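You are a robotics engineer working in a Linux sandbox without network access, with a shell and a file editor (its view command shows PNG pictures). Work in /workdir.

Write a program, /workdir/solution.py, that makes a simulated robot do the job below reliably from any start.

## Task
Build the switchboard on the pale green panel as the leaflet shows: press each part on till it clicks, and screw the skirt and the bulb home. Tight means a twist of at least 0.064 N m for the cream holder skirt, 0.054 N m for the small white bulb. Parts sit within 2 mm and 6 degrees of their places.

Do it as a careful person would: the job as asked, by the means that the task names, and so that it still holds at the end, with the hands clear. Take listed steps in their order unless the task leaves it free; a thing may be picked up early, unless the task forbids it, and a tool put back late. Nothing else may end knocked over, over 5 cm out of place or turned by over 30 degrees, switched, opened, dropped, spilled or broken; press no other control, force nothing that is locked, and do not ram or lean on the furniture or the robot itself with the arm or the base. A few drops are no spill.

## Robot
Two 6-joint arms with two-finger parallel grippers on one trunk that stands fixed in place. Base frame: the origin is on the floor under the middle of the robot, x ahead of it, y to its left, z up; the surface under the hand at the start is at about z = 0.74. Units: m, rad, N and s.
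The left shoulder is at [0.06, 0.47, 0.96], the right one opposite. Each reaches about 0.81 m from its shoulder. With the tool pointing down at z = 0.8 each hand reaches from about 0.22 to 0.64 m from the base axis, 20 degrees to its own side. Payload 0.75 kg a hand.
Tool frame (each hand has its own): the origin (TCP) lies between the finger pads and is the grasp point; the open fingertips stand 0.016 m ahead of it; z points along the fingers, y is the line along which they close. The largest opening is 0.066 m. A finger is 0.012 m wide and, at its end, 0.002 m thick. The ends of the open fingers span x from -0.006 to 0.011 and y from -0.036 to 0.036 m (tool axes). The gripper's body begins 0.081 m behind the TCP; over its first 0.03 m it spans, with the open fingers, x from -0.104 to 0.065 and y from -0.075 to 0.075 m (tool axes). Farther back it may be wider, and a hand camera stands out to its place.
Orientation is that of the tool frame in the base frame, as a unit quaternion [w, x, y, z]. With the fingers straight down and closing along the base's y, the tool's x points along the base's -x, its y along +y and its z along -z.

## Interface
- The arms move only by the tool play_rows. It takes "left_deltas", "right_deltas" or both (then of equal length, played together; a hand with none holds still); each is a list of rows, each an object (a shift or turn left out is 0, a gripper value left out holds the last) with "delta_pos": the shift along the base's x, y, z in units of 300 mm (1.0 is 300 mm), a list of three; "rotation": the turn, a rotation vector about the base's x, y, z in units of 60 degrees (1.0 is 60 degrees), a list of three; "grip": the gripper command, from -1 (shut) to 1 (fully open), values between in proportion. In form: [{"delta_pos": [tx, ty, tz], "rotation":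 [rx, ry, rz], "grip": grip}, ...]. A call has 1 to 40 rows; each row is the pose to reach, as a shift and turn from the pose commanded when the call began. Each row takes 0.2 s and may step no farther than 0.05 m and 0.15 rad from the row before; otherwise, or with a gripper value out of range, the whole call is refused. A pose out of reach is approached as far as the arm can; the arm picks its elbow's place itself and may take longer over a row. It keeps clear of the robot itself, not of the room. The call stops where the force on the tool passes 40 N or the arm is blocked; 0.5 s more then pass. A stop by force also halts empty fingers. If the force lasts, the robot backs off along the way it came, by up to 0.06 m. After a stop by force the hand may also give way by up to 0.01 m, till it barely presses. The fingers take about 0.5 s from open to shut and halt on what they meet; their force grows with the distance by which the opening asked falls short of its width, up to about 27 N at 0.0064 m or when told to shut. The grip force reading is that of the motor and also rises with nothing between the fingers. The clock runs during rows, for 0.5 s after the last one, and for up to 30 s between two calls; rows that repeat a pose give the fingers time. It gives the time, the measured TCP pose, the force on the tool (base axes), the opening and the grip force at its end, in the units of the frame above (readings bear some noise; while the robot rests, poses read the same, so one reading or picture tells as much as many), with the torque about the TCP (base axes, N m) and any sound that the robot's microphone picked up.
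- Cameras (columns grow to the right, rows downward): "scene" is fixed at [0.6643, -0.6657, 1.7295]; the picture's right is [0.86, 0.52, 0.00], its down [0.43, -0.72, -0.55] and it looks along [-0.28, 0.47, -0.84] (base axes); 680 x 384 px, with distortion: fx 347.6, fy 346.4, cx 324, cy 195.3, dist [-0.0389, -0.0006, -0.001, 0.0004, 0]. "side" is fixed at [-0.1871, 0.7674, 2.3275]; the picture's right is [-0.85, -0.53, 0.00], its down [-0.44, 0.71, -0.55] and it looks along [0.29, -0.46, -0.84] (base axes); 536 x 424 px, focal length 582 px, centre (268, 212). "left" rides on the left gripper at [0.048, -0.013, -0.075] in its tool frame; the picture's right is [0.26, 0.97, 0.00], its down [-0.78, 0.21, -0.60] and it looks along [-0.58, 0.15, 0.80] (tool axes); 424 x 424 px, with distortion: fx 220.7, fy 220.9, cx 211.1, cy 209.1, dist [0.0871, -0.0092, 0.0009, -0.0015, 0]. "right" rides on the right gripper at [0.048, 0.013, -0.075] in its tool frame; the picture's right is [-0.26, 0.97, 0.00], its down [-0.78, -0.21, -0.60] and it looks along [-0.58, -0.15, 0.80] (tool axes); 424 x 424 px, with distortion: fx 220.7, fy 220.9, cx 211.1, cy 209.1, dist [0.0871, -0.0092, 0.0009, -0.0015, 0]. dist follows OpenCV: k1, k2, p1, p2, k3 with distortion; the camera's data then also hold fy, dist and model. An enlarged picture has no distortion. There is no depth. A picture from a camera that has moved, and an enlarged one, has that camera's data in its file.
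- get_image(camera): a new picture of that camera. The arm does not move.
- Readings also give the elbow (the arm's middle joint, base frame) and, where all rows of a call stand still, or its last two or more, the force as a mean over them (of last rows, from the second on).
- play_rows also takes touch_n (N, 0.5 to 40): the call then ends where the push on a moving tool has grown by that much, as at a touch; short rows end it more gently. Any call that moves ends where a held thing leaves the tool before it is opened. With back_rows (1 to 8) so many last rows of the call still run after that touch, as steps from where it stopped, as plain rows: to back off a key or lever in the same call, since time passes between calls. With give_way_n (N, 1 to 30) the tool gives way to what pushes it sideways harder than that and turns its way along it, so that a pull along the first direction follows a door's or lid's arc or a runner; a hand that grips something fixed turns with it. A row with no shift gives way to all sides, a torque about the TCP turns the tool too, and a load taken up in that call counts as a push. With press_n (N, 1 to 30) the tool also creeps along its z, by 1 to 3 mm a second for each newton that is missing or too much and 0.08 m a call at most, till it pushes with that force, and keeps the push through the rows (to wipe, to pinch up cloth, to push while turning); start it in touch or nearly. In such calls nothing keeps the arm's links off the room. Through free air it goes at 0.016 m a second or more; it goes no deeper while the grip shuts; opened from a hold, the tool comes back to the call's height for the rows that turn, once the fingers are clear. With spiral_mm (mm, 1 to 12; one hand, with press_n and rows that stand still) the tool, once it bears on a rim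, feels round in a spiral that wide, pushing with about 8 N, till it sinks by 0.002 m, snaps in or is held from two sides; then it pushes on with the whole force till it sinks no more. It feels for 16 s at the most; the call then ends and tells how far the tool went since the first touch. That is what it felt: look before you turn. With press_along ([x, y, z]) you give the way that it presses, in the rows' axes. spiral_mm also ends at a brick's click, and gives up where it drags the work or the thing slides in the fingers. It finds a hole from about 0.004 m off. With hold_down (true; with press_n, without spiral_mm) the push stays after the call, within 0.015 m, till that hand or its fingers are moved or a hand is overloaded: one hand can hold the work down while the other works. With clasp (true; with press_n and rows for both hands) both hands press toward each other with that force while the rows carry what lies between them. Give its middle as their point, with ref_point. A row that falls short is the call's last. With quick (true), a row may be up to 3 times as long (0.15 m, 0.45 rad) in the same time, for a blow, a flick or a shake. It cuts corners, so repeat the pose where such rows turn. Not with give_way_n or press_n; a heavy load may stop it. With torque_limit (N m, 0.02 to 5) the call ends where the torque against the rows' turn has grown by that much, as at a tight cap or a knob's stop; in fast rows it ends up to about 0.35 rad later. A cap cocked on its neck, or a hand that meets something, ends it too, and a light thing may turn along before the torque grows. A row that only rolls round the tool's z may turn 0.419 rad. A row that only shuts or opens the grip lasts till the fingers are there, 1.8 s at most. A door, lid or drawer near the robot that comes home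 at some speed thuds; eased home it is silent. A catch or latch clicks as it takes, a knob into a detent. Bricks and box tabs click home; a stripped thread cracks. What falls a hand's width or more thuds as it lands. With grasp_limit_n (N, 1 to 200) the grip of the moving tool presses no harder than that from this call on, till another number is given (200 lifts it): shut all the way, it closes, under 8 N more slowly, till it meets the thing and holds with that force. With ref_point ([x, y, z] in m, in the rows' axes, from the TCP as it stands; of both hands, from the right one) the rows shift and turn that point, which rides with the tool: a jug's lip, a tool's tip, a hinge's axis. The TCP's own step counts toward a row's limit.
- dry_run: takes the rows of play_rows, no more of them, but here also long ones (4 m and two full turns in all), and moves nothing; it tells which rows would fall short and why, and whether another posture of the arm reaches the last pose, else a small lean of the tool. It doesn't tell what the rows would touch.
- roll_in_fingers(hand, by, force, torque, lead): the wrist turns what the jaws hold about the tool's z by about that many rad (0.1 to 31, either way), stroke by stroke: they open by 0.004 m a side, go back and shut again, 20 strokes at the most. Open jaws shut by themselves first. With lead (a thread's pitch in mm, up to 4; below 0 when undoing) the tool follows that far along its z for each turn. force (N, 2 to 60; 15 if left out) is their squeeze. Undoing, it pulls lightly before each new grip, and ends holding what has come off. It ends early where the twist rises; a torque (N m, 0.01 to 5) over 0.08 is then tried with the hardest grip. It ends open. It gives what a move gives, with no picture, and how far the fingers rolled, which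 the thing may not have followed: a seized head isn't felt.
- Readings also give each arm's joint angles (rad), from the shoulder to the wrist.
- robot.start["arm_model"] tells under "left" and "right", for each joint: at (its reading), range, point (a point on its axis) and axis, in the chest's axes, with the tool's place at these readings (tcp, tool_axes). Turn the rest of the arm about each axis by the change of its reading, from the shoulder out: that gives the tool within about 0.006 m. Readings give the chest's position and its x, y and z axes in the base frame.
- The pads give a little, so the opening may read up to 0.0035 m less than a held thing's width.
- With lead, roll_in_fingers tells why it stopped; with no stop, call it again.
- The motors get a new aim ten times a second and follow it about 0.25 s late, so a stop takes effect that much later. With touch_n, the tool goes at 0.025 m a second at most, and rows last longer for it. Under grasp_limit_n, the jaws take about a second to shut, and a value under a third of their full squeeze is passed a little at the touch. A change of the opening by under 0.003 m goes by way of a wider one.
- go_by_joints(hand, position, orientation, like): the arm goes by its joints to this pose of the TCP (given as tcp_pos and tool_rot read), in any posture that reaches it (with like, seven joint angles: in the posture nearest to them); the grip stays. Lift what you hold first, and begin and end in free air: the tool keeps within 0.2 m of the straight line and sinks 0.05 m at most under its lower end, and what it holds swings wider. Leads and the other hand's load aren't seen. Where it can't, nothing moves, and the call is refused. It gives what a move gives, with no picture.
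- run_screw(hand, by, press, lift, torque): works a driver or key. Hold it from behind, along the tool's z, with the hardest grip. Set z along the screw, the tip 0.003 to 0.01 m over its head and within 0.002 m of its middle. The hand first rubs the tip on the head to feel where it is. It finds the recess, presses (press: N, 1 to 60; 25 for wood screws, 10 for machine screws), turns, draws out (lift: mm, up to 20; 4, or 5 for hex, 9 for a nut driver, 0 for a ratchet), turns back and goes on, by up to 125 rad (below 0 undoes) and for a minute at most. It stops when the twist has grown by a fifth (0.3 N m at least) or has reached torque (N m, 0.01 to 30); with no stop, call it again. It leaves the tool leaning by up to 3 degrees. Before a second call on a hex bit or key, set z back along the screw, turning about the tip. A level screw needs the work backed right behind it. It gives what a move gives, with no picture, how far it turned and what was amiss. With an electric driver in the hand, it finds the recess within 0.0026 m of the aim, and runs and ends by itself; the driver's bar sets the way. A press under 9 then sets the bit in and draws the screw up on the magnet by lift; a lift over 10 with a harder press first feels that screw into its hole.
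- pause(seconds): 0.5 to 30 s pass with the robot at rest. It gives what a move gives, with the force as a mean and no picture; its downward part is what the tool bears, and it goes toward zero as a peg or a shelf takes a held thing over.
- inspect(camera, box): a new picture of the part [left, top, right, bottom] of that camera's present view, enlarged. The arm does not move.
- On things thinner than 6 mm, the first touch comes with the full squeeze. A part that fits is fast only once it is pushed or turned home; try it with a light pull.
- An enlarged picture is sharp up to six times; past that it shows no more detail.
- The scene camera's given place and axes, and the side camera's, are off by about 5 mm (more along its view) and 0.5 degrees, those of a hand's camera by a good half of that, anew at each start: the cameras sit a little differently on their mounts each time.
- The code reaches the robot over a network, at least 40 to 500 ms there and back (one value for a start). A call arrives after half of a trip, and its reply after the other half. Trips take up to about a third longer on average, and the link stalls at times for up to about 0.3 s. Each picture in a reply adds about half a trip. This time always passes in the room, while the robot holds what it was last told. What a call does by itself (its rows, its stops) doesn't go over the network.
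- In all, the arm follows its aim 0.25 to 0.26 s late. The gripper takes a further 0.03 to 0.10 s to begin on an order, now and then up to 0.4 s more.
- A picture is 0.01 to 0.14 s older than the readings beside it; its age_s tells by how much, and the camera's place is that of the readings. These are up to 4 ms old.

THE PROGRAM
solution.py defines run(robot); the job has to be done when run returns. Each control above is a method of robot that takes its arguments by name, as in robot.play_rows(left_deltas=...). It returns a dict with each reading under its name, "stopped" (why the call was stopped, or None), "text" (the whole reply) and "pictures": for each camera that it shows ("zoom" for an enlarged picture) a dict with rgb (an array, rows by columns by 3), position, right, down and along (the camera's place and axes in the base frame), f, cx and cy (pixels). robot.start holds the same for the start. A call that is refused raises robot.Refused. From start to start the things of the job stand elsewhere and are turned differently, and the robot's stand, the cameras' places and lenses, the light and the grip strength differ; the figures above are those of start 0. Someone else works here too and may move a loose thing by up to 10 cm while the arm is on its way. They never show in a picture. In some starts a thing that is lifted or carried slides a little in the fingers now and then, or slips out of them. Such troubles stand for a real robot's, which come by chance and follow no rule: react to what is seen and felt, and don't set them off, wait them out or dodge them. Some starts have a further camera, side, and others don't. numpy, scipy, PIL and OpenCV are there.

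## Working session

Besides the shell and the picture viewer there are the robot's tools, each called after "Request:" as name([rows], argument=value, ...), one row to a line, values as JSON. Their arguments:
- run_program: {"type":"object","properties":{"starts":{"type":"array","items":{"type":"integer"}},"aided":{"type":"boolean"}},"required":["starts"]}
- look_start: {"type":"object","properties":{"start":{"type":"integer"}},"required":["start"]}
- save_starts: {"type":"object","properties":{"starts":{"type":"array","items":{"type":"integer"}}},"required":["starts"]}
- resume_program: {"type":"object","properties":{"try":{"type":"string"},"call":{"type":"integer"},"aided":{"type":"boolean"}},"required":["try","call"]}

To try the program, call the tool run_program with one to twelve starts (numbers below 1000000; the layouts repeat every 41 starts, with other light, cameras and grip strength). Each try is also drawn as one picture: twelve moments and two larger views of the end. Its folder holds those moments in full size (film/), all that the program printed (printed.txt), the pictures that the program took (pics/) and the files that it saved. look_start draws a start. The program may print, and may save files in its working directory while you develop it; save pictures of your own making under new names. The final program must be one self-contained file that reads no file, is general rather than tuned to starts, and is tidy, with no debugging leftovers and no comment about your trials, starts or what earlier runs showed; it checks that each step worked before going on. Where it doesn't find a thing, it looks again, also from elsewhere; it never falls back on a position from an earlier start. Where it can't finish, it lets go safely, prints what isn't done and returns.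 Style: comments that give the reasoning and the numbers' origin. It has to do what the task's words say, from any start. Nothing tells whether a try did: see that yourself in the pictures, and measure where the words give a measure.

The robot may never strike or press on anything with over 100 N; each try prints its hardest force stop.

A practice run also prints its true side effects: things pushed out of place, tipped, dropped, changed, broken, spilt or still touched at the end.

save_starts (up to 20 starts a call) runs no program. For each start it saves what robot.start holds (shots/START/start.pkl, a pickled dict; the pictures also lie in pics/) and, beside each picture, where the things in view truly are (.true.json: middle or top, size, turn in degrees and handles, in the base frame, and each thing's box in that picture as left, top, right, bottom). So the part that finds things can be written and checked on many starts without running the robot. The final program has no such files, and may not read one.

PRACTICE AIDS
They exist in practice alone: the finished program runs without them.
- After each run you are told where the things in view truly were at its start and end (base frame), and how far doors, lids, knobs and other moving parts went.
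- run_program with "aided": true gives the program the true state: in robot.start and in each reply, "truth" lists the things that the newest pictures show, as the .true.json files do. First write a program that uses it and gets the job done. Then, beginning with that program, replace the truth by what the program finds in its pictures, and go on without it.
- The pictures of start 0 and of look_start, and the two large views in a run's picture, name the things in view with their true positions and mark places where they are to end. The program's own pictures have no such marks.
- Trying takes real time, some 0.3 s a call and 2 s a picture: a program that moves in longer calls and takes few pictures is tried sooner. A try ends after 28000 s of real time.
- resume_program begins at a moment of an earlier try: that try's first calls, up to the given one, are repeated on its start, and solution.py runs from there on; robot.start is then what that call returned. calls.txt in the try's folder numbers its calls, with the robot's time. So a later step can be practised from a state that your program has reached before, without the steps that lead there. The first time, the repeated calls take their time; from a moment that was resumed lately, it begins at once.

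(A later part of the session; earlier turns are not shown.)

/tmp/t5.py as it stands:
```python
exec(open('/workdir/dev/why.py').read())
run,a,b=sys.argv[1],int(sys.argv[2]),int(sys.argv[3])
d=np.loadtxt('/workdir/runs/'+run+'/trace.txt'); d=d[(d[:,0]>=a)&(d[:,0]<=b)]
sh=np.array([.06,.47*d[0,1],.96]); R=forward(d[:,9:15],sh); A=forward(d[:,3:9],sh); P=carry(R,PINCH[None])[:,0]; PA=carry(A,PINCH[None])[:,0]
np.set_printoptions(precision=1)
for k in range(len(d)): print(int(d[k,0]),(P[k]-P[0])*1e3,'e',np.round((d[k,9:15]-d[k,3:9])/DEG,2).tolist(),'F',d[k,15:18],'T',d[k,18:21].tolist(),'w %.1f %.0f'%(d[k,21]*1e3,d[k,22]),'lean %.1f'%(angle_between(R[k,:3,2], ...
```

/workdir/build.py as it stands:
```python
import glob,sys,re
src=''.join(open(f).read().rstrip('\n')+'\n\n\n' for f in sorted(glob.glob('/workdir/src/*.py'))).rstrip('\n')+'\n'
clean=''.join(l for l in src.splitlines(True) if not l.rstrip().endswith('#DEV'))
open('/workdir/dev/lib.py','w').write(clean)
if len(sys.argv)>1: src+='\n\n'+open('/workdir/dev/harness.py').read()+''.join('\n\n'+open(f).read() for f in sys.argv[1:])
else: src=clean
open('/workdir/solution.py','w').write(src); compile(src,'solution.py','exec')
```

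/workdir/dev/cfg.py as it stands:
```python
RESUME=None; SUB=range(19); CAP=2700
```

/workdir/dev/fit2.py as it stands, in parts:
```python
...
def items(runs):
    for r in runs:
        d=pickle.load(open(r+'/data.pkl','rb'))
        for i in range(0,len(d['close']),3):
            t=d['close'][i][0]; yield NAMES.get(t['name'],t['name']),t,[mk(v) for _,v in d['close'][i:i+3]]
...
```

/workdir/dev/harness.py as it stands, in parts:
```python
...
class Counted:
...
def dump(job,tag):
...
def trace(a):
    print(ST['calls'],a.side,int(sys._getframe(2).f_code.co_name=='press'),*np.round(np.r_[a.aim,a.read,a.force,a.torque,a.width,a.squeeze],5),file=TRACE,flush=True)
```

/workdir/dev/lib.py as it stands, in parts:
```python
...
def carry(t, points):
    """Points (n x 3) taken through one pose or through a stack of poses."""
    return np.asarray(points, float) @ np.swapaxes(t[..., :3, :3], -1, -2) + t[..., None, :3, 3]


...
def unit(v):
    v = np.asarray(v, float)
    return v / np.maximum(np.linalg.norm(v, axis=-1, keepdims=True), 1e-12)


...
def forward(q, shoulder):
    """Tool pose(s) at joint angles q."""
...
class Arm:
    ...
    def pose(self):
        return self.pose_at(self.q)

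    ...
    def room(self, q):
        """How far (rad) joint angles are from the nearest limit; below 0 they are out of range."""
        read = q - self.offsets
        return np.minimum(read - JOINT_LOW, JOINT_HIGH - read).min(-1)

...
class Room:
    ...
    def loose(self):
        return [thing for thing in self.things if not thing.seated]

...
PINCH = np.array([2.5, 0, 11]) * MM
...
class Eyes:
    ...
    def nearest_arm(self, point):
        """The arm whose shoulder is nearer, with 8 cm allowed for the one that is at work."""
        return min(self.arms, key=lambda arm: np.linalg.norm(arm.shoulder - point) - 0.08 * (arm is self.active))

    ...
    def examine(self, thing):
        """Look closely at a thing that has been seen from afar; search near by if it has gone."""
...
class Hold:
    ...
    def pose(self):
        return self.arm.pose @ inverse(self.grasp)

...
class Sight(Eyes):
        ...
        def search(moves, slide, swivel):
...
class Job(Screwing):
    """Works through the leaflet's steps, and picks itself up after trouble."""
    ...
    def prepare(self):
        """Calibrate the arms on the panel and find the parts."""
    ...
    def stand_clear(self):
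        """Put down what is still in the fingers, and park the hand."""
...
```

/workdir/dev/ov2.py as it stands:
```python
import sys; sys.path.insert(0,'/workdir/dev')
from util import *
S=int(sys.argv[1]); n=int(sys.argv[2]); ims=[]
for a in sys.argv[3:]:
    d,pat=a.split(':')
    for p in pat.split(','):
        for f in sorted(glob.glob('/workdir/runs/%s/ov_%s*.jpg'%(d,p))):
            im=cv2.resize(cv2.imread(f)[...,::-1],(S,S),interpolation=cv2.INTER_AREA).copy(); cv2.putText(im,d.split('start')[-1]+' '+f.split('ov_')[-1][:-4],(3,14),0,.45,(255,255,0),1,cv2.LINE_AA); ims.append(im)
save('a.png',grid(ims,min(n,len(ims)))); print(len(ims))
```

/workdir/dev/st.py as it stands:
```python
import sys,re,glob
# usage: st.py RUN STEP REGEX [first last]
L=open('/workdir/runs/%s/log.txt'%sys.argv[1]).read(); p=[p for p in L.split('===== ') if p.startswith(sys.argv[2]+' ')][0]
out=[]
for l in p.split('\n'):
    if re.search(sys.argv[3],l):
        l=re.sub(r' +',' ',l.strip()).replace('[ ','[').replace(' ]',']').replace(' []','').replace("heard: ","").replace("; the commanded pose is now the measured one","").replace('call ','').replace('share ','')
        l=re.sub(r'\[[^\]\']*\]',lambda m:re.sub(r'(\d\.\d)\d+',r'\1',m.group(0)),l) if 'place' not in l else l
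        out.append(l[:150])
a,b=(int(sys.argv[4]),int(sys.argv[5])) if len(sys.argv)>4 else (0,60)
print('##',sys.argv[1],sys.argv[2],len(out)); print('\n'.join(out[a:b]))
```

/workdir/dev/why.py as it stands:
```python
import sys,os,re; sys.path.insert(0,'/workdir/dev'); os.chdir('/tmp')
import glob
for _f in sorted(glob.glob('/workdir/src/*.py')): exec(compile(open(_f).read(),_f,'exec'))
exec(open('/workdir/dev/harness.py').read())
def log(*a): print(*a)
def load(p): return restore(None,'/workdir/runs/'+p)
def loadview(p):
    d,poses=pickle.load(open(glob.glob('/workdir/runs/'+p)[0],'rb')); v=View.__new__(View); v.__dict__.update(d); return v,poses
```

```bash
cd /workdir && cat > /tmp/grip1.py <<'E'
exec(open('/workdir/dev/why.py').read())
np.set_printoptions(precision=1,suppress=True)
for run in sorted(glob.glob('/workdir/runs/023_*')):
    L=open(run+'/log.txt').read(); d=np.loadtxt(run+'/trace.txt')
    pops={int(m) for m in re.findall(r"!! call (\d+) .*pop",L)}
    for step in (16,18):
        m=re.search(r'== state %d call (\d+)'%step,L); n=re.search(r'== state (?:%d|end) call (\d+)'%(step+1),L)
        if not m: continue
        a=int(m.group(1)); b=int(n.group(1)) if n else 1e9
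        e=d[(d[:,0]>a)&(d[:,0]<=b)]; out=[]
        for k in range(1,len(e)-1):
            if e[k-1,21]>.05 and .04<e[k,21]<.046 and e[k,22]<11 and np.abs(e[k,3:9]-e[k-1,3:9]).max()<1e-5 and np.abs(e[k+1,3:9]-e[k,3:9]).max()>.3:
                sh=np.array([.06,.47*e[k,1],.96]); R=forward(e[k-1:k+1,9:15],sh); P=carry(R,PINCH[None])[:,0]
                v=R[0,:3,:3].T@(P[1]-P[0])*1e3
                rad=unit((P[0]-sh)*[1,1,0]); ang=np.degrees(np.arccos(abs(R[0,:3,1]@rad)))
                out.append('%s%.1f/%.1f%s'%('P' if int(e[k,0]) in pops else '',v[1],v[2],'p' if int(e[k+1,0]) in pops else ''))
        if out: print(run[-7:],step,'closing vs radial %.0f'%ang,' '.join(out[:14]))
E
python3 /tmp/grip1.py
```

```text
_start0 16 closing vs radial 65 -0.4/-0.4 -0.2/-0.1 0.9/0.7 0.9/0.3 0.1/0.4 0.5/0.4 0.4/1.4 0.1/-0.2
_start0 18 closing vs radial 64 0.9/0.6 -0.2/0.1 -0.1/-0.3 0.4/0.2 -0.0/0.2 P0.7/0.2 0.7/2.4 0.2/2.3 -0.2/-0.2
_start1 16 closing vs radial 50 0.9/2.3 0.3/-0.3 0.5/0.5 1.1/-0.4p 0.8/0.2 0.1/0.5 -0.5/-0.2 -0.2/-0.3 -0.2/0.7 0.4/-0.3p 0.8/0.3
_start1 18 closing vs radial 50 P-0.5/0.7 P0.2/0.1 P0.9/1.3 0.6/2.4p 0.8/2.7p -0.4/-0.2 -0.4/-0.2 -1.3/0.4 -0.9/-0.0 0.0/-0.1 -0.2/-0.1 -0.4/-0.2 -0.7/-0.6 -0.8/0.4
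start10 16 closing vs radial 54 1.2/-0.5 0.6/-0.2 0.5/-0.1 0.4/-0.1 0.5/0.2 0.2/-0.3 1.1/-0.7 1.0/0.3
start10 18 closing vs radial 53 1.1/2.3p
start11 16 closing vs radial 60 1.4/2.1 0.3/-0.2 1.1/0.4 0.6/-0.4 1.2/0.0 1.1/1.4 0.4/-0.1 0.2/-0.8
start11 18 closing vs radial 60 0.9/0.6 0.1/-0.5 0.4/-0.4 1.2/-0.2 0.7/0.2 0.3/0.1 1.6/0.0 1.1/-0.1p P0.7/0.3 P0.3/-0.2 0.7/2.2 -0.2/-0.2
start14 16 closing vs radial 39 -0.1/1.4 -0.1/0.3 -1.1/0.1 -0.5/-0.0 -0.7/-0.1 -0.6/0.2 -0.5/0.1 -0.5/-0.3 -0.4/0.2 -1.0/-4.5
start14 18 closing vs radial 40 P0.1/2.1 -0.1/-1.8 0.6/0.4 -0.6/0.0 -0.3/-0.2 -1.6/-0.4 -1.1/0.1 -0.5/-1.7 -1.4/-0.1 -0.3/-0.3 -0.0/-0.4 -1.0/-0.5 1.1/2.3 -1.0/0.5
start15 16 closing vs radial 46 0.2/0.5 0.2/-0.1 -0.9/-0.4 -0.5/0.3 -0.2/-0.0 -0.1/0.0 -0.6/-0.2 -0.1/-0.7
_start4 16 closing vs radial 67 0.7/0.3 -0.6/-0.7 0.0/-0.4 -0.2/-0.2 0.1/0.4
_start5 16 closing vs radial 63 0.0/0.5 0.9/-0.5 -0.4/0.3 -0.0/-0.4 0.5/-2.4 0.5/-0.6 0.3/1.3
_start5 18 closing vs radial 27 P0.5/2.3 -0.8/0.5p -0.5/0.0p P0.2/0.2 0.2/0.7 -0.7/0.1p P0.2/1.2 0.1/0.7 -0.3/0.0 0.1/0.3 -0.1/-1.5 -0.6/-1.0 -0.7/-0.7 -1.2/-0.1
```

```bash
cd /workdir && python3 dev/st.py 023_start0 18 '.' 0 400 | grep -A7 "MEND" | cut -c1-140; python3 /tmp/t5.py 023_start0 975 1000 | cut -c1-200; python3 dev/st.py 023_start14 18 '.' 0 400 | grep -A14 "MEND 1 holder" | cut -c1-140
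```

```text
MEND 1 holder
281_panel 0.58 [-0.4 0.6 -0.2] [-0.3 0.4 0.1]
282_seated 0.70 [0.5 0.2 0.4] [0.0 -0.4 0.0]
at [-0.0 -0.0 0.1] [-17.2 -7.5 2.4]
TROUBLE Missing the holder is not in its seat as it should be secure>mend>press_again
283_again 0.55 [-0.6 0.4 0.0]
284_see
285_see
MEND 1 holder
286_panel 0.56 [-0. 0.0 -0.0] [-0.3 0.5 0.1]
287_seated 0.68 [0.4 0.2 0.4] [0.0 -0.4 -0.0]
at [-0.8 -0.3 -0.6] [-11.5 -5.4 -1.4]
TROUBLE Missing the holder is not in its seat as it should be secure>mend>press_again
288_again 0.57 [0.0 -0.2 0.2]
289_see
290_see
MEND 1 holder
291_panel 0.54 [-0.1 0.1 -0.] [-0.3 0.6 0.1]
292_seated 0.70 [0.5 0.2 0.3] [0.0 -0.6 0.1]
at [0.5 0.6 0.7] [-17. -6. 0.]
F3 [0. -0. -0.3] [-0. -0. -0.] [-3.9 -3. 7.3]
!! 1022 secure>mend>press_again>press ['snap']
F6 [0.0 -0.0 -0.4] [0.1 -0.0 0.0] [-11.4 -5.5 12.7]
strokes right cost 3.8 lean 0 angle 120
976 [0. 0. 0.] e [0.02, 2.3, 1.0, 0.09, -0.33, -0.15] F [-2.9  0.  -9. ] T [0.09, -0.33, -0.02] w 55.8 0 lean 2.3
977 [-1.  -0.9  0.2] e [0.2, 0.15, 1.1, -0.31, -0.46, 0.33] F [-24.4  -9.8  -2.2] T [0.01, -0.36, -0.02] w 60.7 0 lean 22.2
979 [ -2.6  -0.2 -84.3] e [-0.1, 0.58, 0.31, -0.07, 0.19, 0.1] F [-13.3  -6.    3.6] T [-0.16, 0.16, 0.02] w 60.7 0 lean 23.5
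980 [ -0.8   0.7 -98.1] e [0.14, 0.62, 0.13, -0.14, 0.01, -0.06] F [7.6 3.6 2.9] T [-0.17, 0.22, 0.05] w 60.7 0 lean 23.0
981 [ -1.2   0.2 -99.8] e [0.15, 0.45, 0.5, -0.08, -0.07, -0.02] F [-17.2  -7.5   2.4] T [0.06, -0.37, 0.01] w 60.7 0 lean 23.1
982 [  -0.4   -0.1 -100.4] e [0.07, 0.42, 0.62, -0.07, -0.41, -0.01] F [-4.8 -1.7  2.7] T [-0.09, -0.04, 0.01] w 56.9 5 lean 22.8
983 [  -0.5   -0.1 -100.4] e [0.07, 0.4, 0.66, -0.07, -0.43, -0.01] F [-18.7  -8.3   2.1] T [0.16, -0.4, 0.0] w 56.5 26 lean 22.8
984 [  -0.5   -0.1 -100.4] e [0.03, 1.45, 0.51, -0.09, -0.1, 0.02] F [ 3.3  1.3 -1.2] T [-0.23, 0.26, 0.06] w 56.5 26 lean 22.8
985 [  -0.4    0.2 -100.4] e [0.02, 1.46, 0.48, 0.01, -0.12, -0.01] F [ 3.6  1.4 -0.8] T [-0.2, 0.28, 0.01] w 66.0 0 lean 22.8
986 [ 0.5 -0.4 -3.5] e [0.01, 3.13, 0.09, -0.34, 0.23, -0.27] F [-2.2 -1.4 -8. ] T [0.04, -0.37, 0.03] w 66.0 0 lean 23.2
987 [-77.  111.8  98.6] e [-0.09, 0.32, -0.09, -0.14, 0.13, 0.04] F [-1.5 -2.4  1.4] T [0.1, 0.05, 0.03] w 66.0 0 lean 12.4
989 [-24.3  13.  118.9] e [0.11, 2.29, -0.34, 0.21, 0.1, -0.24] F [15.7 10.   0.4] T [0.2, -0.31, 0.04] w 66.0 0 lean 12.8
991 [-114.7   71.5   29.5] e [-0.11, 0.24, -0.07, 0.27, 0.18, -0.1] F [2.7 2.1 5.6] T [-0.24, 0.05, -0.25] w 66.0 0 lean 40.7
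993 [-1.  -0.1 -1.1] e [0.14, 0.61, 0.14, -0.08, 0.17, 0.36] F [-24.6 -10.1  -1.7] T [0.02, -0.36, -0.01] w 61.0 0 lean 22.7
995 [ -1.8  -0.3 -82.5] e [-0.18, 0.58, -0.2, 0.16, 0.49, 0.46] F [-4.2 -1.9  5. ] T [-0.06, 0.34, -0.04] w 61.0 0 lean 23.3
996 [  0.2   0.7 -96.3] e [-0.16, 0.45, -0.25, 0.12, 0.12, 0.29] F [5.4 1.7 4.3] T [-0.09, 0.34, -0.01] w 61.0 0 lean 22.7
997 [  0.1   0.5 -99.4] e [-0.19, 0.35, 0.03, 0.15, -0.19, 0.26] F [3.2 0.2 4.3] T [-0.07, 0.28, -0.03] w 61.0 0 lean 22.7
998 [  -2.1   -0.5 -101.9] e [-0.16, 0.69, 0.0, -0.03, -0.01, 0.26] F [-14.2  -7.2   2.3] T [0.16, -0.28, -0.07] w 61.0 0 lean 23.4
999 [  -2.2   -0.3 -100.7] e [0.08, 1.48, 0.62, -0.13, -0.19, 0.08] F [ 7.9  3.1 -1.6] T [-0.18, 0.27, 0.03] w 61.0 0 lean 23.5
1000 [  -2.    -0.2 -100.5] e [0.02, 1.57, 0.53, -0.07, 0.08, -0.03] F [-11.5  -5.4  -1.4] T [-0.08, -0.17, -0.02] w 61.0 0 lean 23.5
MEND 1 holder
286_panel 0.57 [-0.2 -0.3 -0.0] [0.0 -0.4 -0.5]
287_seated 0.65 [-0.0 0.1 0.4] [0.4 -0.2 -0.0]
at [-0.2 0.2 -0.1] [-3.5 -2.6 5.6]
F3 [0.0 0.0 -0.0] [0.1 0.0 -0.0] [-5. -4.5 9.3]
F6 [0.0 0.0 -0.2] [0.1 0.0 -0.0] [2. 0.4 10.4]
F9 [0.1 -0.1 -0.4] [0.0 0.0 -0.2] [8.9 6. 12.9]
F12 [0.1 -0.3 -0.7] [0.0 0.0 -0.2] [8.2 6.5 16.7]
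F15 [-0.0 -0.3 -0.8] [0.2 0.1 -0.0] [7.8 4.5 17.8]
MEND 1 holder
288_panel 0.57 [-0.3 -0.2 -0.0] [0.1 -0.4 -0.4]
289_seated 0.64 [-0.0 -0. 0.2] [0.1 -0.3 0.0]
at [-0.2 -0.3 -1.1] [-4.1 -2.7 5.8]
F3 [0.0 0.1 -0.0] [0.1 0.0 0.0] [5.4 4.2 9.4]
F6 [0.0 0.1 -0.3] [-0.2 -0.1 -0.0] [-7.6 -6.3 9.6]
F9 [0.1 0.1 -0.4] [0. -0. -0.] [-0.5 1.7 12.8]
F12 [0.1 0.1 -0.5] [0. -0. -0.] [-2. -1.3 15.3]
F15 [0.1 0.0 -0.5] [-0.1 -0.0 0.0] [-2. -2. 17.3]
F18 [-0.1 -0.0 -0.3] [-0.1 -0.0 0.0] [4.9 3.4 19.9]
F21 [-0.3 -0.2 -0.5] [-0.1 -0.0 0.2] [6.4 6.5 21.7]
F24 [-0.5 -0.8 -1.8] [-0.2 0.0 0.3] [16.3 14.1 24.6]
MEND 1 lamp body
no grasp on lamp body
MEND 1 lens
```

```bash
cd /workdir && cat > dev/pops.py <<'E'
import sys,re,glob,collections
C=collections.defaultdict(collections.Counter); F=collections.defaultdict(list)
for run in sorted(glob.glob('/workdir/runs/'+sys.argv[1])):
    L=open(run+'/log.txt').read()
    for p in L.split('===== ')[1:]:
        name=p.split("'")[1]; lines=p.split('\n'); mend=''
        for i,l in enumerate(lines):
            if 'MEND' in l: mend=l.split(None,2)[2]
            m=re.search(r"!! call \d+ (\S+) (.*)",l)
            if not m: continue
            w=m.group(1).replace('fetch>','').replace('secure>','').replace('press_on>','').replace('press_again','again').replace('push_home','tips').replace('screw_home>','')
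            if 'mend' in w: w=w.replace('mend','M:'+mend)
            h=' '.join(re.findall('snap|pop|40 N|blocked',m.group(2)))
            if h and h!='snap': C[name][w+' '+h]+=1
            if h=='snap':
                f=re.search(r'F(\d+) ',lines[i+1]); F[name+('/'+w.split('>press')[0] if 'M:' in w or 'tips' in w or 'again' in w else '')].append(int(f.group(1)) if f else 0)
for k,v in C.items(): print(k,dict(v))
for k,v in F.items(): print(k,sorted(v))
E
python3 dev/pops.py '023_*'
```

```text
lens {'tips>let_go>move pop': 2, 'slide_in>steer pop': 2, 'relax pop': 3, 'tips>steer snap snap': 1, 'M:lamp body>again>open_to pop': 1, 'M:lens>tips>let_go>move pop': 2, 'M:lamp body>again>let_go>open_to pop': 1, 'M:brown base>again>open_to pop': 1}
bulb {'stroke>open_to pop': 10, 'M:holder>again>come_down>settle>steer pop': 1, 'stroke pop': 7, 'M:holder>again>let_go>move pop': 1, 'M:holder>again>press pop 40 N': 1, 'M:lens>tips>press pop': 3, 'M:lens>tips>press 40 N': 2, 'M:holder>again>press>relax>jump pop': 1, 'M:outlet base>again>press>relax pop': 1, 'M:outlet base>again>open_to pop': 1, 'M:cover>tips>press pop 40 N': 1, 'M:holder>again>press>relax pop': 1}
skirt {'stroke pop': 2, 'set_on>slide_in>steer pop': 2}
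knob {'slide_in>steer pop': 2}
white carrier {'press>relax pop': 2}
brown carrier {'press>relax pop': 1}
breaker [0, 0, 3, 3, 3, 6, 6, 6, 6, 9]
white base [0, 0, 3, 3, 3, 3, 3, 6, 6, 6]
brown base [3, 3, 3, 3, 3, 3, 6, 6, 9]
white carrier [0, 9, 9, 12, 12, 12, 12, 12, 15, 18]
brown carrier [0, 12, 12, 12, 12, 12, 12, 12, 15, 18]
switch [0, 0, 0, 0, 0, 3, 3, 3, 3, 3, 3, 3, 3, 3, 3, 3, 3, 3, 3, 3, 3, 6, 6, 6, 6, 6, 6, 6, 6, 6]
bush [3, 3, 3, 3, 3, 3, 3, 6, 6, 6, 6]
regulator [0, 3, 3, 3, 3, 3, 3, 6, 6, 6]
lamp body [0, 3, 3, 3, 3, 3, 3, 3, 3, 6]
knob/tips [3, 3, 3, 3, 3, 3, 3, 3]
lens/tips [3, 3, 3, 3]
lens/M:lamp body>again>open_to [0, 0, 0, 0, 0, 0]
holder [0, 3, 3, 6, 6, 6, 6, 6, 9]
outlet base [3, 3, 3, 3, 3, 6, 6, 6, 6]
cover/tips [3, 3, 3, 3, 6, 6]
bulb/M:holder>again [3, 3, 3, 6, 6, 6, 9, 12, 12]
lens/tips>steer [0, 0, 0]
skirt/M:holder>again [3, 3, 6]
skirt [0]
cover/tips>steer [0]
bulb/M:holder>again>open_to [0, 0, 0, 0, 0, 0, 0]
bulb/M:lamp body>again>open_to [0]
bulb/M:lamp body>again [3, 3, 3]
knob/M:regulator>again>open_to [0]
lens/M:lamp body>again [6]
bulb/M:outlet base>again [6]
knob/tips>steer [0]
lens/M:lens>tips>steer [0, 0]
lens/M:brown base>again>open_to [3]
white carrier/M:white base>again [3]
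lens [0]
knob [0]
knob/M:regulator>again [6]
```

```bash
cd /workdir && python3 dev/st.py 023_start10 2 '.' 0 22 | cut -c1-170; python3 dev/st.py 023_start15 3 '.' 0 22 | cut -c1-170;  python3 dev/st.py 023_start7 16 '.' 0 16 | cut -c1-170; python3 dev/st.py 023_start9 13 '.' 0 16 | cut -c1-170
```

```text
## 023_start10 2 54
2 ('brown base', 'brown base')
027_see brown base 0 q0.63 (584 13)
028_see
plan left total 19.9 ROUGH inf pinch [0.1 -0.0 12.3] lean 35 in part 35 w 54
029_lying 0.70 [0.5 0.3 -0.3]
at [0.2 0.8 -1.1] [-19.2 16. 4.8]
TROUBLE Trouble the brown base is not in the fingers fetch>take
030_again 0.55 [1.3 0.4 -0.8]
031_see brown base 3 q0.25 (587 11); white carrier 0 q0.22 (536 97)
032_see
033_see brown base 0 q0.72 (586 14)
034_see
plan left total 19.9 ROUGH inf pinch [0.1 0. 12.3] lean 35 in part 35 w 54
035_lying 0.70 [0.2 0.4 -0.8]
at [0.3 0.7 -1.8] [-14.8 11.9 4.5]
TROUBLE Trouble the brown base is not in the fingers fetch>take
036_again 0.55 [-0. -0.2 -0.7]
037_see white carrier 0 q0.36 (536 97); brown base 0 q0.22 (587 15)
038_see
039_see brown base 0 q0.66 (587 15)
040_see
plan left total 19.5 ROUGH inf pinch [0.1 0. 9.3] lean 35 in part 35 w 54
## 023_start15 3 54
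3 ('white carrier', 'white base')
063_see white carrier 0 q0.83 (645 40)
064_see
plan left total 25.8 ROUGH inf pinch [0.0 -0.0 14.2] lean 48 in part 48 w 44
065_lying 0.73 [1.1 -0.3 -0.1]
at [0.3 0.2 0.4] [-2.3 0. 4.4]
TROUBLE Trouble the white carrier is not in the fingers fetch>take
066_again 0.51 [0.0 0.1 -1.2]
067_see white carrier 0 q0.52 (645 40); bush 180 q0.50 (611 0)
068_see
069_see white carrier 0 q0.85 (645 41)
070_see
plan left total 24.3 ROUGH inf pinch [0.0 -0.0 14.2] lean 53 in part 53 w 44
071_lying 0.71 [1.5 -0.9 -0.3]
at [-0.1 0.2 -0.0] [-17. 9.9 9.1]
TROUBLE Trouble the white carrier is not in the fingers fetch>take
072_again 0.50 [-0.1 -0.3 -1.2]
073_see white carrier 0 q0.59 (646 40); switch 0 q0.25 (543 116); bush 180 q0.56 (610 0)
074_see
075_see white carrier 0 q0.78 (647 40)
076_see
plan left total 25.6 ROUGH inf pinch [0.0 -0.0 14.2] lean 48 in part 48 w 44
## 023_start7 16 37
16 ('skirt', 'holder')
319_see skirt 16 q0.50 (307 -308)
320_see
plan right total 0.9 pinch [0. 0. 9.5] lean 4 in part 15 w 44
321_lying 0.85 [0.4 0.2 0.0]
at [0.5 -0.4 -0.2] [-2.9 -1.7 6.2]
322_held 0.66 w 44.8 [-1.0 -0.5 -1.8] [-4.4 0.7 1.2]
place: direct inf via inf + 6.0 [0.28 0. 0.74] up 1.0
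TROUBLE Trouble no place for the skirt as it is held fetch>placing
323_held 0.74 w 44.8 [0.0 -0.0 -0.0] [-0.7 -0. 0.2]
place: direct inf via inf + 6.0 [0.28 0. 0.74] up 1.0
TROUBLE Trouble no place for the skirt as it is held fetch>placing
324_held 0.76 w 44.8 [0.0 0.0 -0.0] [-0.1 0.0 0.0]
place: direct inf via inf + 6.0 [0.28 0. 0.74] up 1.0
TROUBLE Trouble no place for the skirt as it is held fetch>placing
325_held 0.76 w 44.8 [-0.0 0. 0.0] [0.0 0. 0.0]
## 023_start9 13 38
13 ('lens', 'lamp body')
370_see lens 2 q0.89 (565 361)
371_see
plan left total 9.6 pinch [0. 0. 11.] lean 36 in part 38 w 18
372_lying 0.81 [-0.9 -1.4 0.1]
at [-0.4 -0.3 -0.6] [-14.9 1.4 5.3]
wide 0.39 -> 0.57
373_held 0.57 w 16.5 [-1.8 0.4 -4.0] [0.0 6.1 -0.0]
place: direct inf via inf + 7.2 [0.28 -0.01 0.74] up 1.0
TROUBLE Trouble no place for the lens as it is held fetch>placing
374_held 0.63 w 16.5 [-0.0 0.2 -0.1] [0.0 -0.4 -0.0]
place: direct inf via inf + 7.2 [0.28 -0.01 0.74] up 1.0
TROUBLE Trouble no place for the lens as it is held fetch>placing
375_held 0.73 w 16.5 [-0.1 0.2 0.1] [0.0 -0.6 -0.0]
place: direct inf via inf + 7.2 [0.28 -0.01 0.74] up 1.0
TROUBLE Trouble no place for the lens as it is held fetch>placing
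```

```bash
cd /workdir && python3 dev/ov2.py 400 4 023_start10:027,029 023_start15:063,065 023_start7:321,322 023_start9:372,373; grep -n "== state 02\|== state 03" runs/023_start10/log.txt runs/023_start15/log.txt
```

```text
8
runs/023_start10/log.txt:59:== state 02 call 170 t 367 real 256
runs/023_start10/log.txt:113:== state 03 call 292 t 707 real 515
runs/023_start15/log.txt:69:== state 02 call 190 t 410 real 299
runs/023_start15/log.txt:124:== state 03 call 480 t 1016 real 761
```

View /workdir/view/a.png

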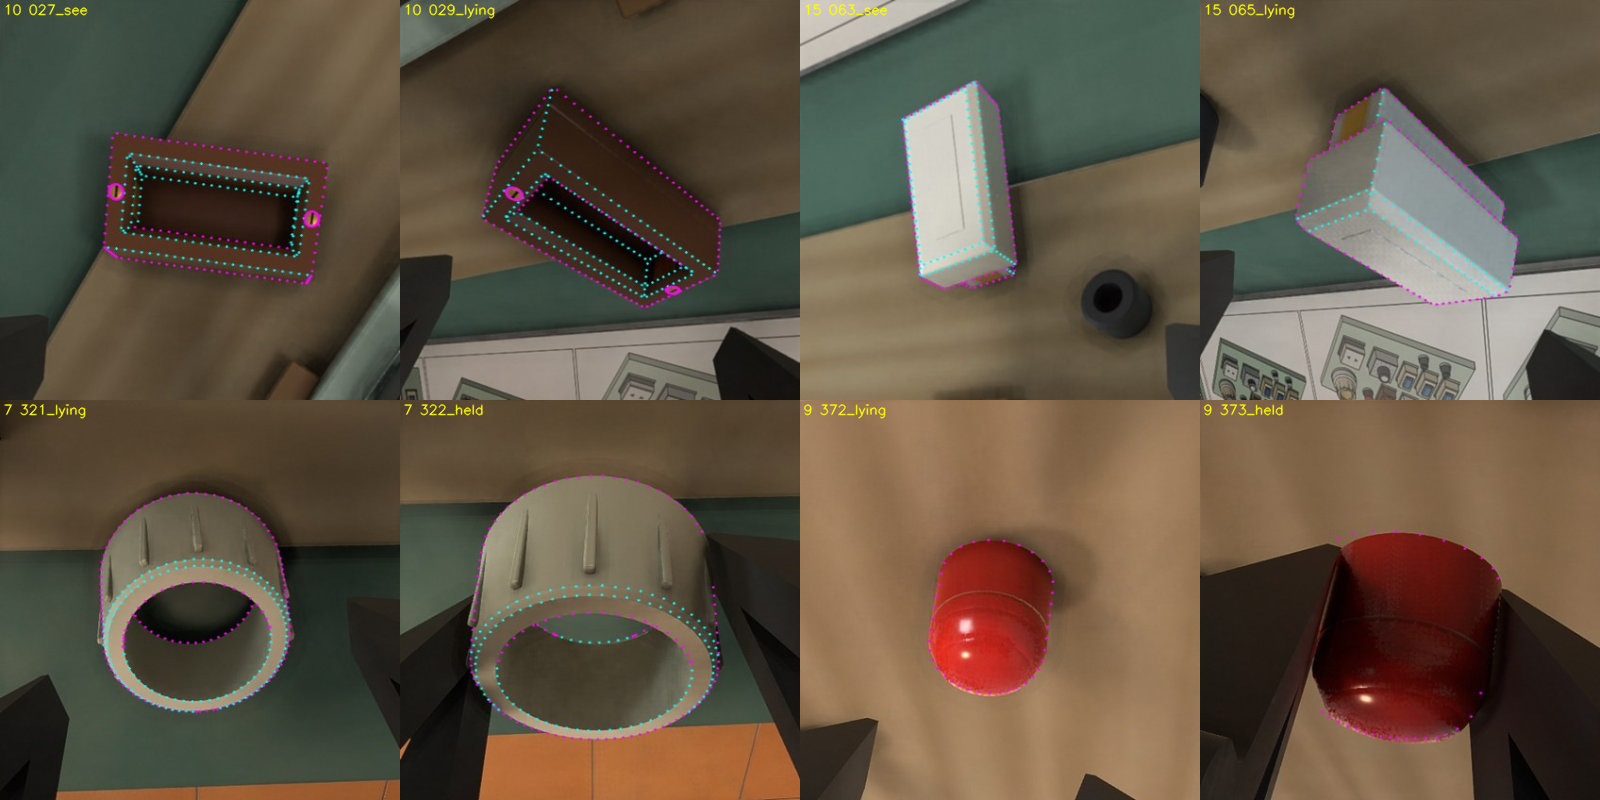

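```bash
cd /workdir && cp -r src old/src_ctx8 && cat src/f_find.py && cat > dev/m_survey.py <<'E'
def run(robot):
    robot=Counted(robot)
    try:
        job=Job(robot); job.prepare(); dump(job,'00')
        for k in range(40):
            todo=[t for t in job.room.loose() if not t.examined and not getattr(t,'tried',0)]
            if not todo: break
            t=min(todo,key=lambda t:(job.nearest_arm(t.middle) is not job.active,np.linalg.norm(t.middle-job.active.pose[:3,3]))); t.tried=1
            log('EXAMINE',t.name,'q%.2f'%t.quality,t.middle*1e3)
            try: job.examine(t)
            except Trouble as e: log('TROUBLE',e)
        dump(job,'end'); job.stand_clear()
    except Exception as e:
        log(traceback.format_exc()); print('FAILED',repr(e)[:100])
E
df -h /workdir | tail -1; du -sh runs; python3 build.py dev/cfg.py dev/m_survey.py
```

```text
# ---------------------------------------------------------------------------------------------
# Finding parts by their colours
# ---------------------------------------------------------------------------------------------

# Colours as (log green, log red/green, log blue/green), counted from those of the board's wood,
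# which takes out exposure and colour cast. Each has its middle on faces that look up, and its
# spread: to the dark side (shade), to the bright side, and in hue.
GROUNDS = {"board": ((0, 0, 0), (0.55, 0.2, 0.05)), "table": ((-0.21, -0.4, 0.15), (0.55, 0.25, 0.06)),
           "panel": ((0.39, -0.24, 0.2), (0.5, 0.12, 0.04)), "cup": ((-0.25, 0.1, -0.05), (0.6, 0.15, 0.05))}
PAINTS = {"black": ((-0.9, -0.14, 0.25), (1.2, 0.3, 0.1)), "white": ((0.45, -0.13, 0.22), (0.5, 0.3, 0.06)),
          "grey": ((0.25, -0.16, 0.26), (0.5, 0.25, 0.06)), "cream": ((0.44, -0.1, 0.14), (0.45, 0.3, 0.05)),
          "brown": ((-0.6, 0.27, -0.05), (0.7, 0.3, 0.08)), "red": ((-0.9, 1.05, 0.12), (0.9, 0.5, 0.3)),
          "blue": ((-0.05, -0.58, 0.65), (0.6, 0.3, 0.15)), "steel": ((-0.05, -0.12, 0.22), (0.5, 0.5, 0.08)),
          "brass": ((0.2, 0.12, -0.45), (0.7, 0.4, 0.2))}
# Paints that make up one blob, and the main colours of the parts that such a blob may be.
FAMILIES = ((("black", "steel"), ("black",)), (("brown",), ("brown",)), (("red",), ("red",)),
            (("white", "grey", "cream", "blue", "brass"), ("white", "grey", "cream", "steel")))


def likeness(colours, middle, spread):
    off = colours - np.array(middle, np.float32)
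    light = off[..., 0] / np.where(off[..., 0] < 0, spread[0], spread[1])
    return np.exp(-0.5 * (light ** 2 + (off[..., 1] ** 2 + off[..., 2] ** 2) / spread[2] ** 2))


def paint_odds(view, room):
    """For each paint a half-size map: 1 where a pixel has it, -1 where not, 0 where unknown."""
    logs = np.log(cv2.resize(view.rgb.astype(np.float32), None, fx=0.5, fy=0.5,
                             interpolation=cv2.INTER_AREA) + 4)
    colours = np.dstack([logs[..., 1], logs[..., 0] - logs[..., 1], logs[..., 2] - logs[..., 1]])
    pixels = np.moveaxis(np.indices(logs.shape[:2])[::-1], 0, -1).reshape(-1, 2) * 2 + 0.5
    ground = view.on_level(pixels, BOARD_Z)
    local = carry(inverse(room.panel), ground)[:, :2]
    known = ((local > TABLE_CORNERS[0]) & (local < TABLE_CORNERS[1])).all(1)
    known &= ~hidden(ground, view.eye, np.vstack([view.screens, room.screens()]))
    known, near, expected = known.reshape(logs.shape[:2]), {}, np.zeros_like(colours)
    fixtures = room.fixtures()
    for name in ("table", "board", "panel"):
        flat = np.c_[ground[:, :2], np.full(len(ground), fixtures[name].pose[2, 3])]
        beyond = fixtures[name].distance(flat).reshape(known.shape)
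        expected[beyond < 0], near[name] = GROUNDS[name][0], beyond < 25 * MM
    near["cup"] = near["board"]
    # The light's own colour is what most of the ground agrees on; it may drift over the picture.
    surplus = colours - expected
    cast = np.median(surplus[known], 0) if known.any() else np.zeros(3, np.float32)
    for reach in (80, 80, 30):
        weight = (likeness(surplus - cast, (0, 0, 0), (0.25, 0.25, 0.06)) * known).astype(np.float32)
        total = cv2.blur(np.dstack([surplus * weight[..., None], weight]), (2 * reach + 1,) * 2)
        cast = (total[..., :3] + 0.02 * cast) / (total[..., 3:] + 0.02)
    colours -= cast
    bare = np.max([likeness(colours, *GROUNDS[name]) * near[name] for name in GROUNDS], 0) + 0.04
    odds = [0.6 * likeness(colours, *PAINTS[name]) for name in PAINTS]
    return np.array([(paint - bare) / (paint + bare) * known for paint in odds], np.float32)


def paint_gain(shape, poses, views):
    """For each pose, the area (a view) in which the pictures have the shape's paints, less the rest."""
    paints = np.array([list(PAINTS).index(colour) for colour in shape.spot_colours])
    # Sides take on the colour of the ground, so they count half.
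    trust = 0.75 + 0.25 * np.clip(2 * poses[:, 2, :3] @ shape.spot_normals.T - 1, -1, 1)
    points, gain = carry(poses, shape.spots), 0.0
    for view in views:
        toward = ((view.eye - poses[:, :3, 3])[:, None] @ poses[:, :3, :3])[:, 0]
        sizes = shape.spot_sizes[(toward @ DIRECTIONS.T).argmax(1)]
        pixels = view.project(points)[0]
        column, row = np.moveaxis((np.clip(pixels, 0, view.size - 1) / 2).astype(int), -1, 0)
        gain = gain + (sizes * trust * view.odds[paints, row, column] * view.contains(pixels)).sum(1)
    return gain / len(views)


def resting(shape, rotations, places, room):
    """Poses with the shape's middle over the places (x, y) and its lowest point on the floor."""
    heights = (shape.corners - shape.middle) @ rotations[:, 2].T
    middles = np.c_[places, np.zeros(len(places))]
    middles[:, 2] = room.floor(middles) - heights.min(0)
    return frame(rotations, middles - rotations @ shape.middle)


def paint_search(kind, rest, spots, views, room, rng):
    """The best pose by paint for one way of lying, with the middle near one of the spots (x, y)."""
    count = 80 if kind.shape.rounded and rest[2, 2] ** 2 > 0.9 else 260
    # A guess is x, y, yaw, and two small tilts.
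    guesses = np.c_[spots[rng.integers(len(spots), size=count)], rng.uniform(-np.pi, np.pi, count),
                    np.zeros((count, 2))]
    for spread in (1, 0.6, 0.35, 0):
        rotations = spin(2, guesses[:, 2]) @ spin(0, guesses[:, 3]) @ spin(1, guesses[:, 4]) @ rest
        poses = resting(kind.shape, rotations, guesses[:, :2], room)
        gains = paint_gain(kind.shape, poses, views) * (1 - 0.3 * (guesses[:, 3:] ** 2).sum(1))
        best = np.argsort(-gains)[:5]
        jitter = rng.normal(size=(60, 5)) * [3 * MM, 3 * MM, 0.2, 0.15, 0.15] * spread
        guesses = np.vstack([guesses[best], np.repeat(guesses[best], 12, 0) + jitter])
    return gains[best[0]], poses[best[0]]


def lying_doubt(shift, rise, tilt, yaw):
    return np.diag([shift * MM, shift * MM, rise * MM, tilt * DEG, tilt * DEG, yaw * DEG]) ** 2


def refine(kind, pose, views, room, blurs=(2.5, 2, 1.5, 1.2, 1, 0.7, 0.5, 0.4)):
    """Fit a loose part to the edges: flat on its floor, unless a tilted pose fits plainly better."""
    shape, screens = kind.shape, [np.vstack([v.screens, room.screens()]) for v in views]
    free, free_share = fit(shape, pose, views, lying_doubt(5, 4, 14, 15), screens, blurs)
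    up = free[2, :3]
    turned = (np.array(kind.rests)[:, None] @ kind.turns[:, :3, :3])[:, :, 2].reshape(-1, 3)
    level = turned[(turned @ up).argmax()]
    if shape.rounded:
        level = np.r_[unit(up[:2]) * np.linalg.norm(level[:2]), level[2]]
    righting = unit(np.cross(level, up)) * angle_between(level, up)
    middle = carry(free, shape.middle[None])[:, :2]
    flat = resting(shape, (free[:3, :3] @ turn(righting))[None], middle, room)[0]
    flat, flat_share = fit(shape, flat, views, lying_doubt(5, 1.2, 0.5, 15), screens, blurs[2:])
    return (free, free_share) if free_share > flat_share + 0.04 else (flat, flat_share)


def views_on(point, views, most=3):
    """Those of the views that show the point, the most central first."""
    showing = [(np.abs(v.project(point)[0] - v.size / 2).max(), k) for k, v in enumerate(views)
               if v.contains(v.project(point)[0], 4) and not hidden(point[None], v.eye, v.screens)[0]]
    return [views[k] for _, k in sorted(showing)[:most]]


def identify(spots, area, names, views, room, kinds, rng):
    """The thing that best explains a blob whose pixels lie over the spots, or None."""
    def judge(name, pose):
        shape = kinds[name].shape
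        pose, share = refine(kinds[name], pose, views, room)
        gain = paint_gain(shape, pose[None], views)[0]
        purity = gain / shape.spot_sizes.sum(1).mean()
        # Most parts stand upright, which decides between poses that look alike.
        return (gain * share ** 1.5 * (1 + 0.06 * pose[2, 2]),
                Thing(name, kinds[name], pose, share * min(purity / 0.4, 1)))

    tries = []
    for name in names:
        kind = kinds[name]
        if 0.25 * area < kind.shape.spot_sizes.sum(1).max() < 9 * area:
            tries += [(*paint_search(kind, rest, spots, views, room, rng), name) for rest in kind.rests]
    tries.sort(key=lambda entry: -entry[0])
    judged = [judge(name, pose) for gain, pose, name in tries[:7] if gain > max(0.6 * tries[0][0], 0)]
    if not judged:
        return None
    best = max(judged, key=lambda entry: entry[0])[1]
    if 0.15 < best.quality < 0.5:
        # A poor fit may be a part that lies tipped, on the board's edge or on something else.
        for tip in turn(20 * DEG * spin(2, np.arange(4) * np.pi / 2)[:, 0] @ room.panel[:3, :3].T):
            judged.append(judge(best.name, frame(tip, best.middle - tip @ best.middle) @ best.pose))
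    return max(judged, key=lambda entry: entry[0])[1]


def blobs(view, paints):
    """Pixels (of the full picture) of each patch that has one of the paints."""
    odds = view.odds[[list(PAINTS).index(paint) for paint in paints]].max(0)
    mask = (cv2.GaussianBlur(odds, (0, 0), 1.2) > 0.25).astype(np.uint8)
    for contour in cv2.findContours(mask, cv2.RETR_EXTERNAL, cv2.CHAIN_APPROX_SIMPLE)[0]:
        filled = cv2.drawContours(np.zeros_like(mask), [contour], 0, 1, -1)
        yield np.argwhere(filled)[:, ::-1] * 2 + 0.5


def find_things(views, room, kinds, rng, near=None, within=np.inf):
    """The parts in the views that the room doesn't hold yet, optionally only those near a point."""
    patches, found = [], room.loose()
    known = len(found)
    for view in views:
        view.odds = paint_odds(view, room)
        for paints, colours in FAMILIES:
            names = [name for name, kind in kinds.items() if kind.colour in colours]
            patches += [(view, pixels, names) for pixels in blobs(view, paints)]
    # A second round takes up what is left of blobs in which two parts touch.
    for view, pixels, names in sorted(patches, key=lambda patch: -len(patch[1])) * 2:
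        whole = len(pixels)
        for thing in found:
            hull = cv2.convexHull(view.project(thing.corners)[0].astype(np.float32))
            cover = cv2.fillConvexPoly(np.zeros(view.size[::-1], np.uint8), hull.astype(np.int32), 1)
            cover = cv2.dilate(cover, np.ones((7, 7), np.uint8))
            pixels = pixels[cover[pixels[:, 1].astype(int), pixels[:, 0].astype(int)] == 0]
        points = view.on_level(pixels, BOARD_Z + 12 * MM)
        if near is not None:
            points = points[np.linalg.norm((points - near)[:, :2], axis=1) < within]
        if len(points) < max(8, 0.15 * whole):
            continue
        middle = points.mean(0)
        area = len(points) * (2 * np.linalg.norm(middle - view.eye) / view.f) ** 2
        # The smallest part, a bush, shows 150 square mm.
        if area < 60 * MM ** 2:
            continue
        chosen = [view] + [v for v in views_on(middle, views) if v is not view][:2]
        spots = middle + (points - middle) * rng.uniform(0, 1, (len(points), 1))
        spots = spots[:, :2] + rng.normal(size=(len(spots), 2)) * 3 * MM
        thing = identify(spots, area, names, chosen, room, kinds, rng)
        if thing and thing.quality > 0.2 and not any(overlap(thing, other) for other in found):
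            found.append(thing)
    return found[known:]


def overlap(a, b):
    """Whether two things claim the same room."""
    return any(solid.distance(carry(one.pose, one.kind.shape.spots)).min() < -3 * MM
               or solid.distance(one.middle) < 0
               for one, other in ((a, b), (b, a)) for solid in other.kind.solids(other.pose))


def find_leaflet(views, panel):
    """The leaflet's pose from its edges, or None."""
    fits = [fit(LEAFLET, leaflet_pose(panel, yaw * DEG, aside * MM), views, lying_doubt(15, 2, 1.5, 5),
                blurs=(10, 8, 6, 6, 4, 3, 2, 1, 0.7))
            for yaw in (-4.5, 0, 4.5) for aside in (-45, -22, 0, 22, 45)]
    pose, share = max(fits, key=lambda entry: entry[1])
    log('leaflet %.2f' % share, (pose - panel)[:3, 3] * 1e3)  #DEV
    return pose if share > 0.7 else None
/dev/vda        252G   10G   72G  13% /
8.4G	runs
```

```bash
cd /workdir && sed -i "s/if not t.examined and not getattr(t,'tried',0)\]/if not t.examined and not getattr(t,'tried',0) and (t.quality<0.42 or t.pose[2,2]<0.98)]/" dev/m_survey.py && python3 build.py dev/cfg.py dev/m_survey.py
```

```text
(no output)
```

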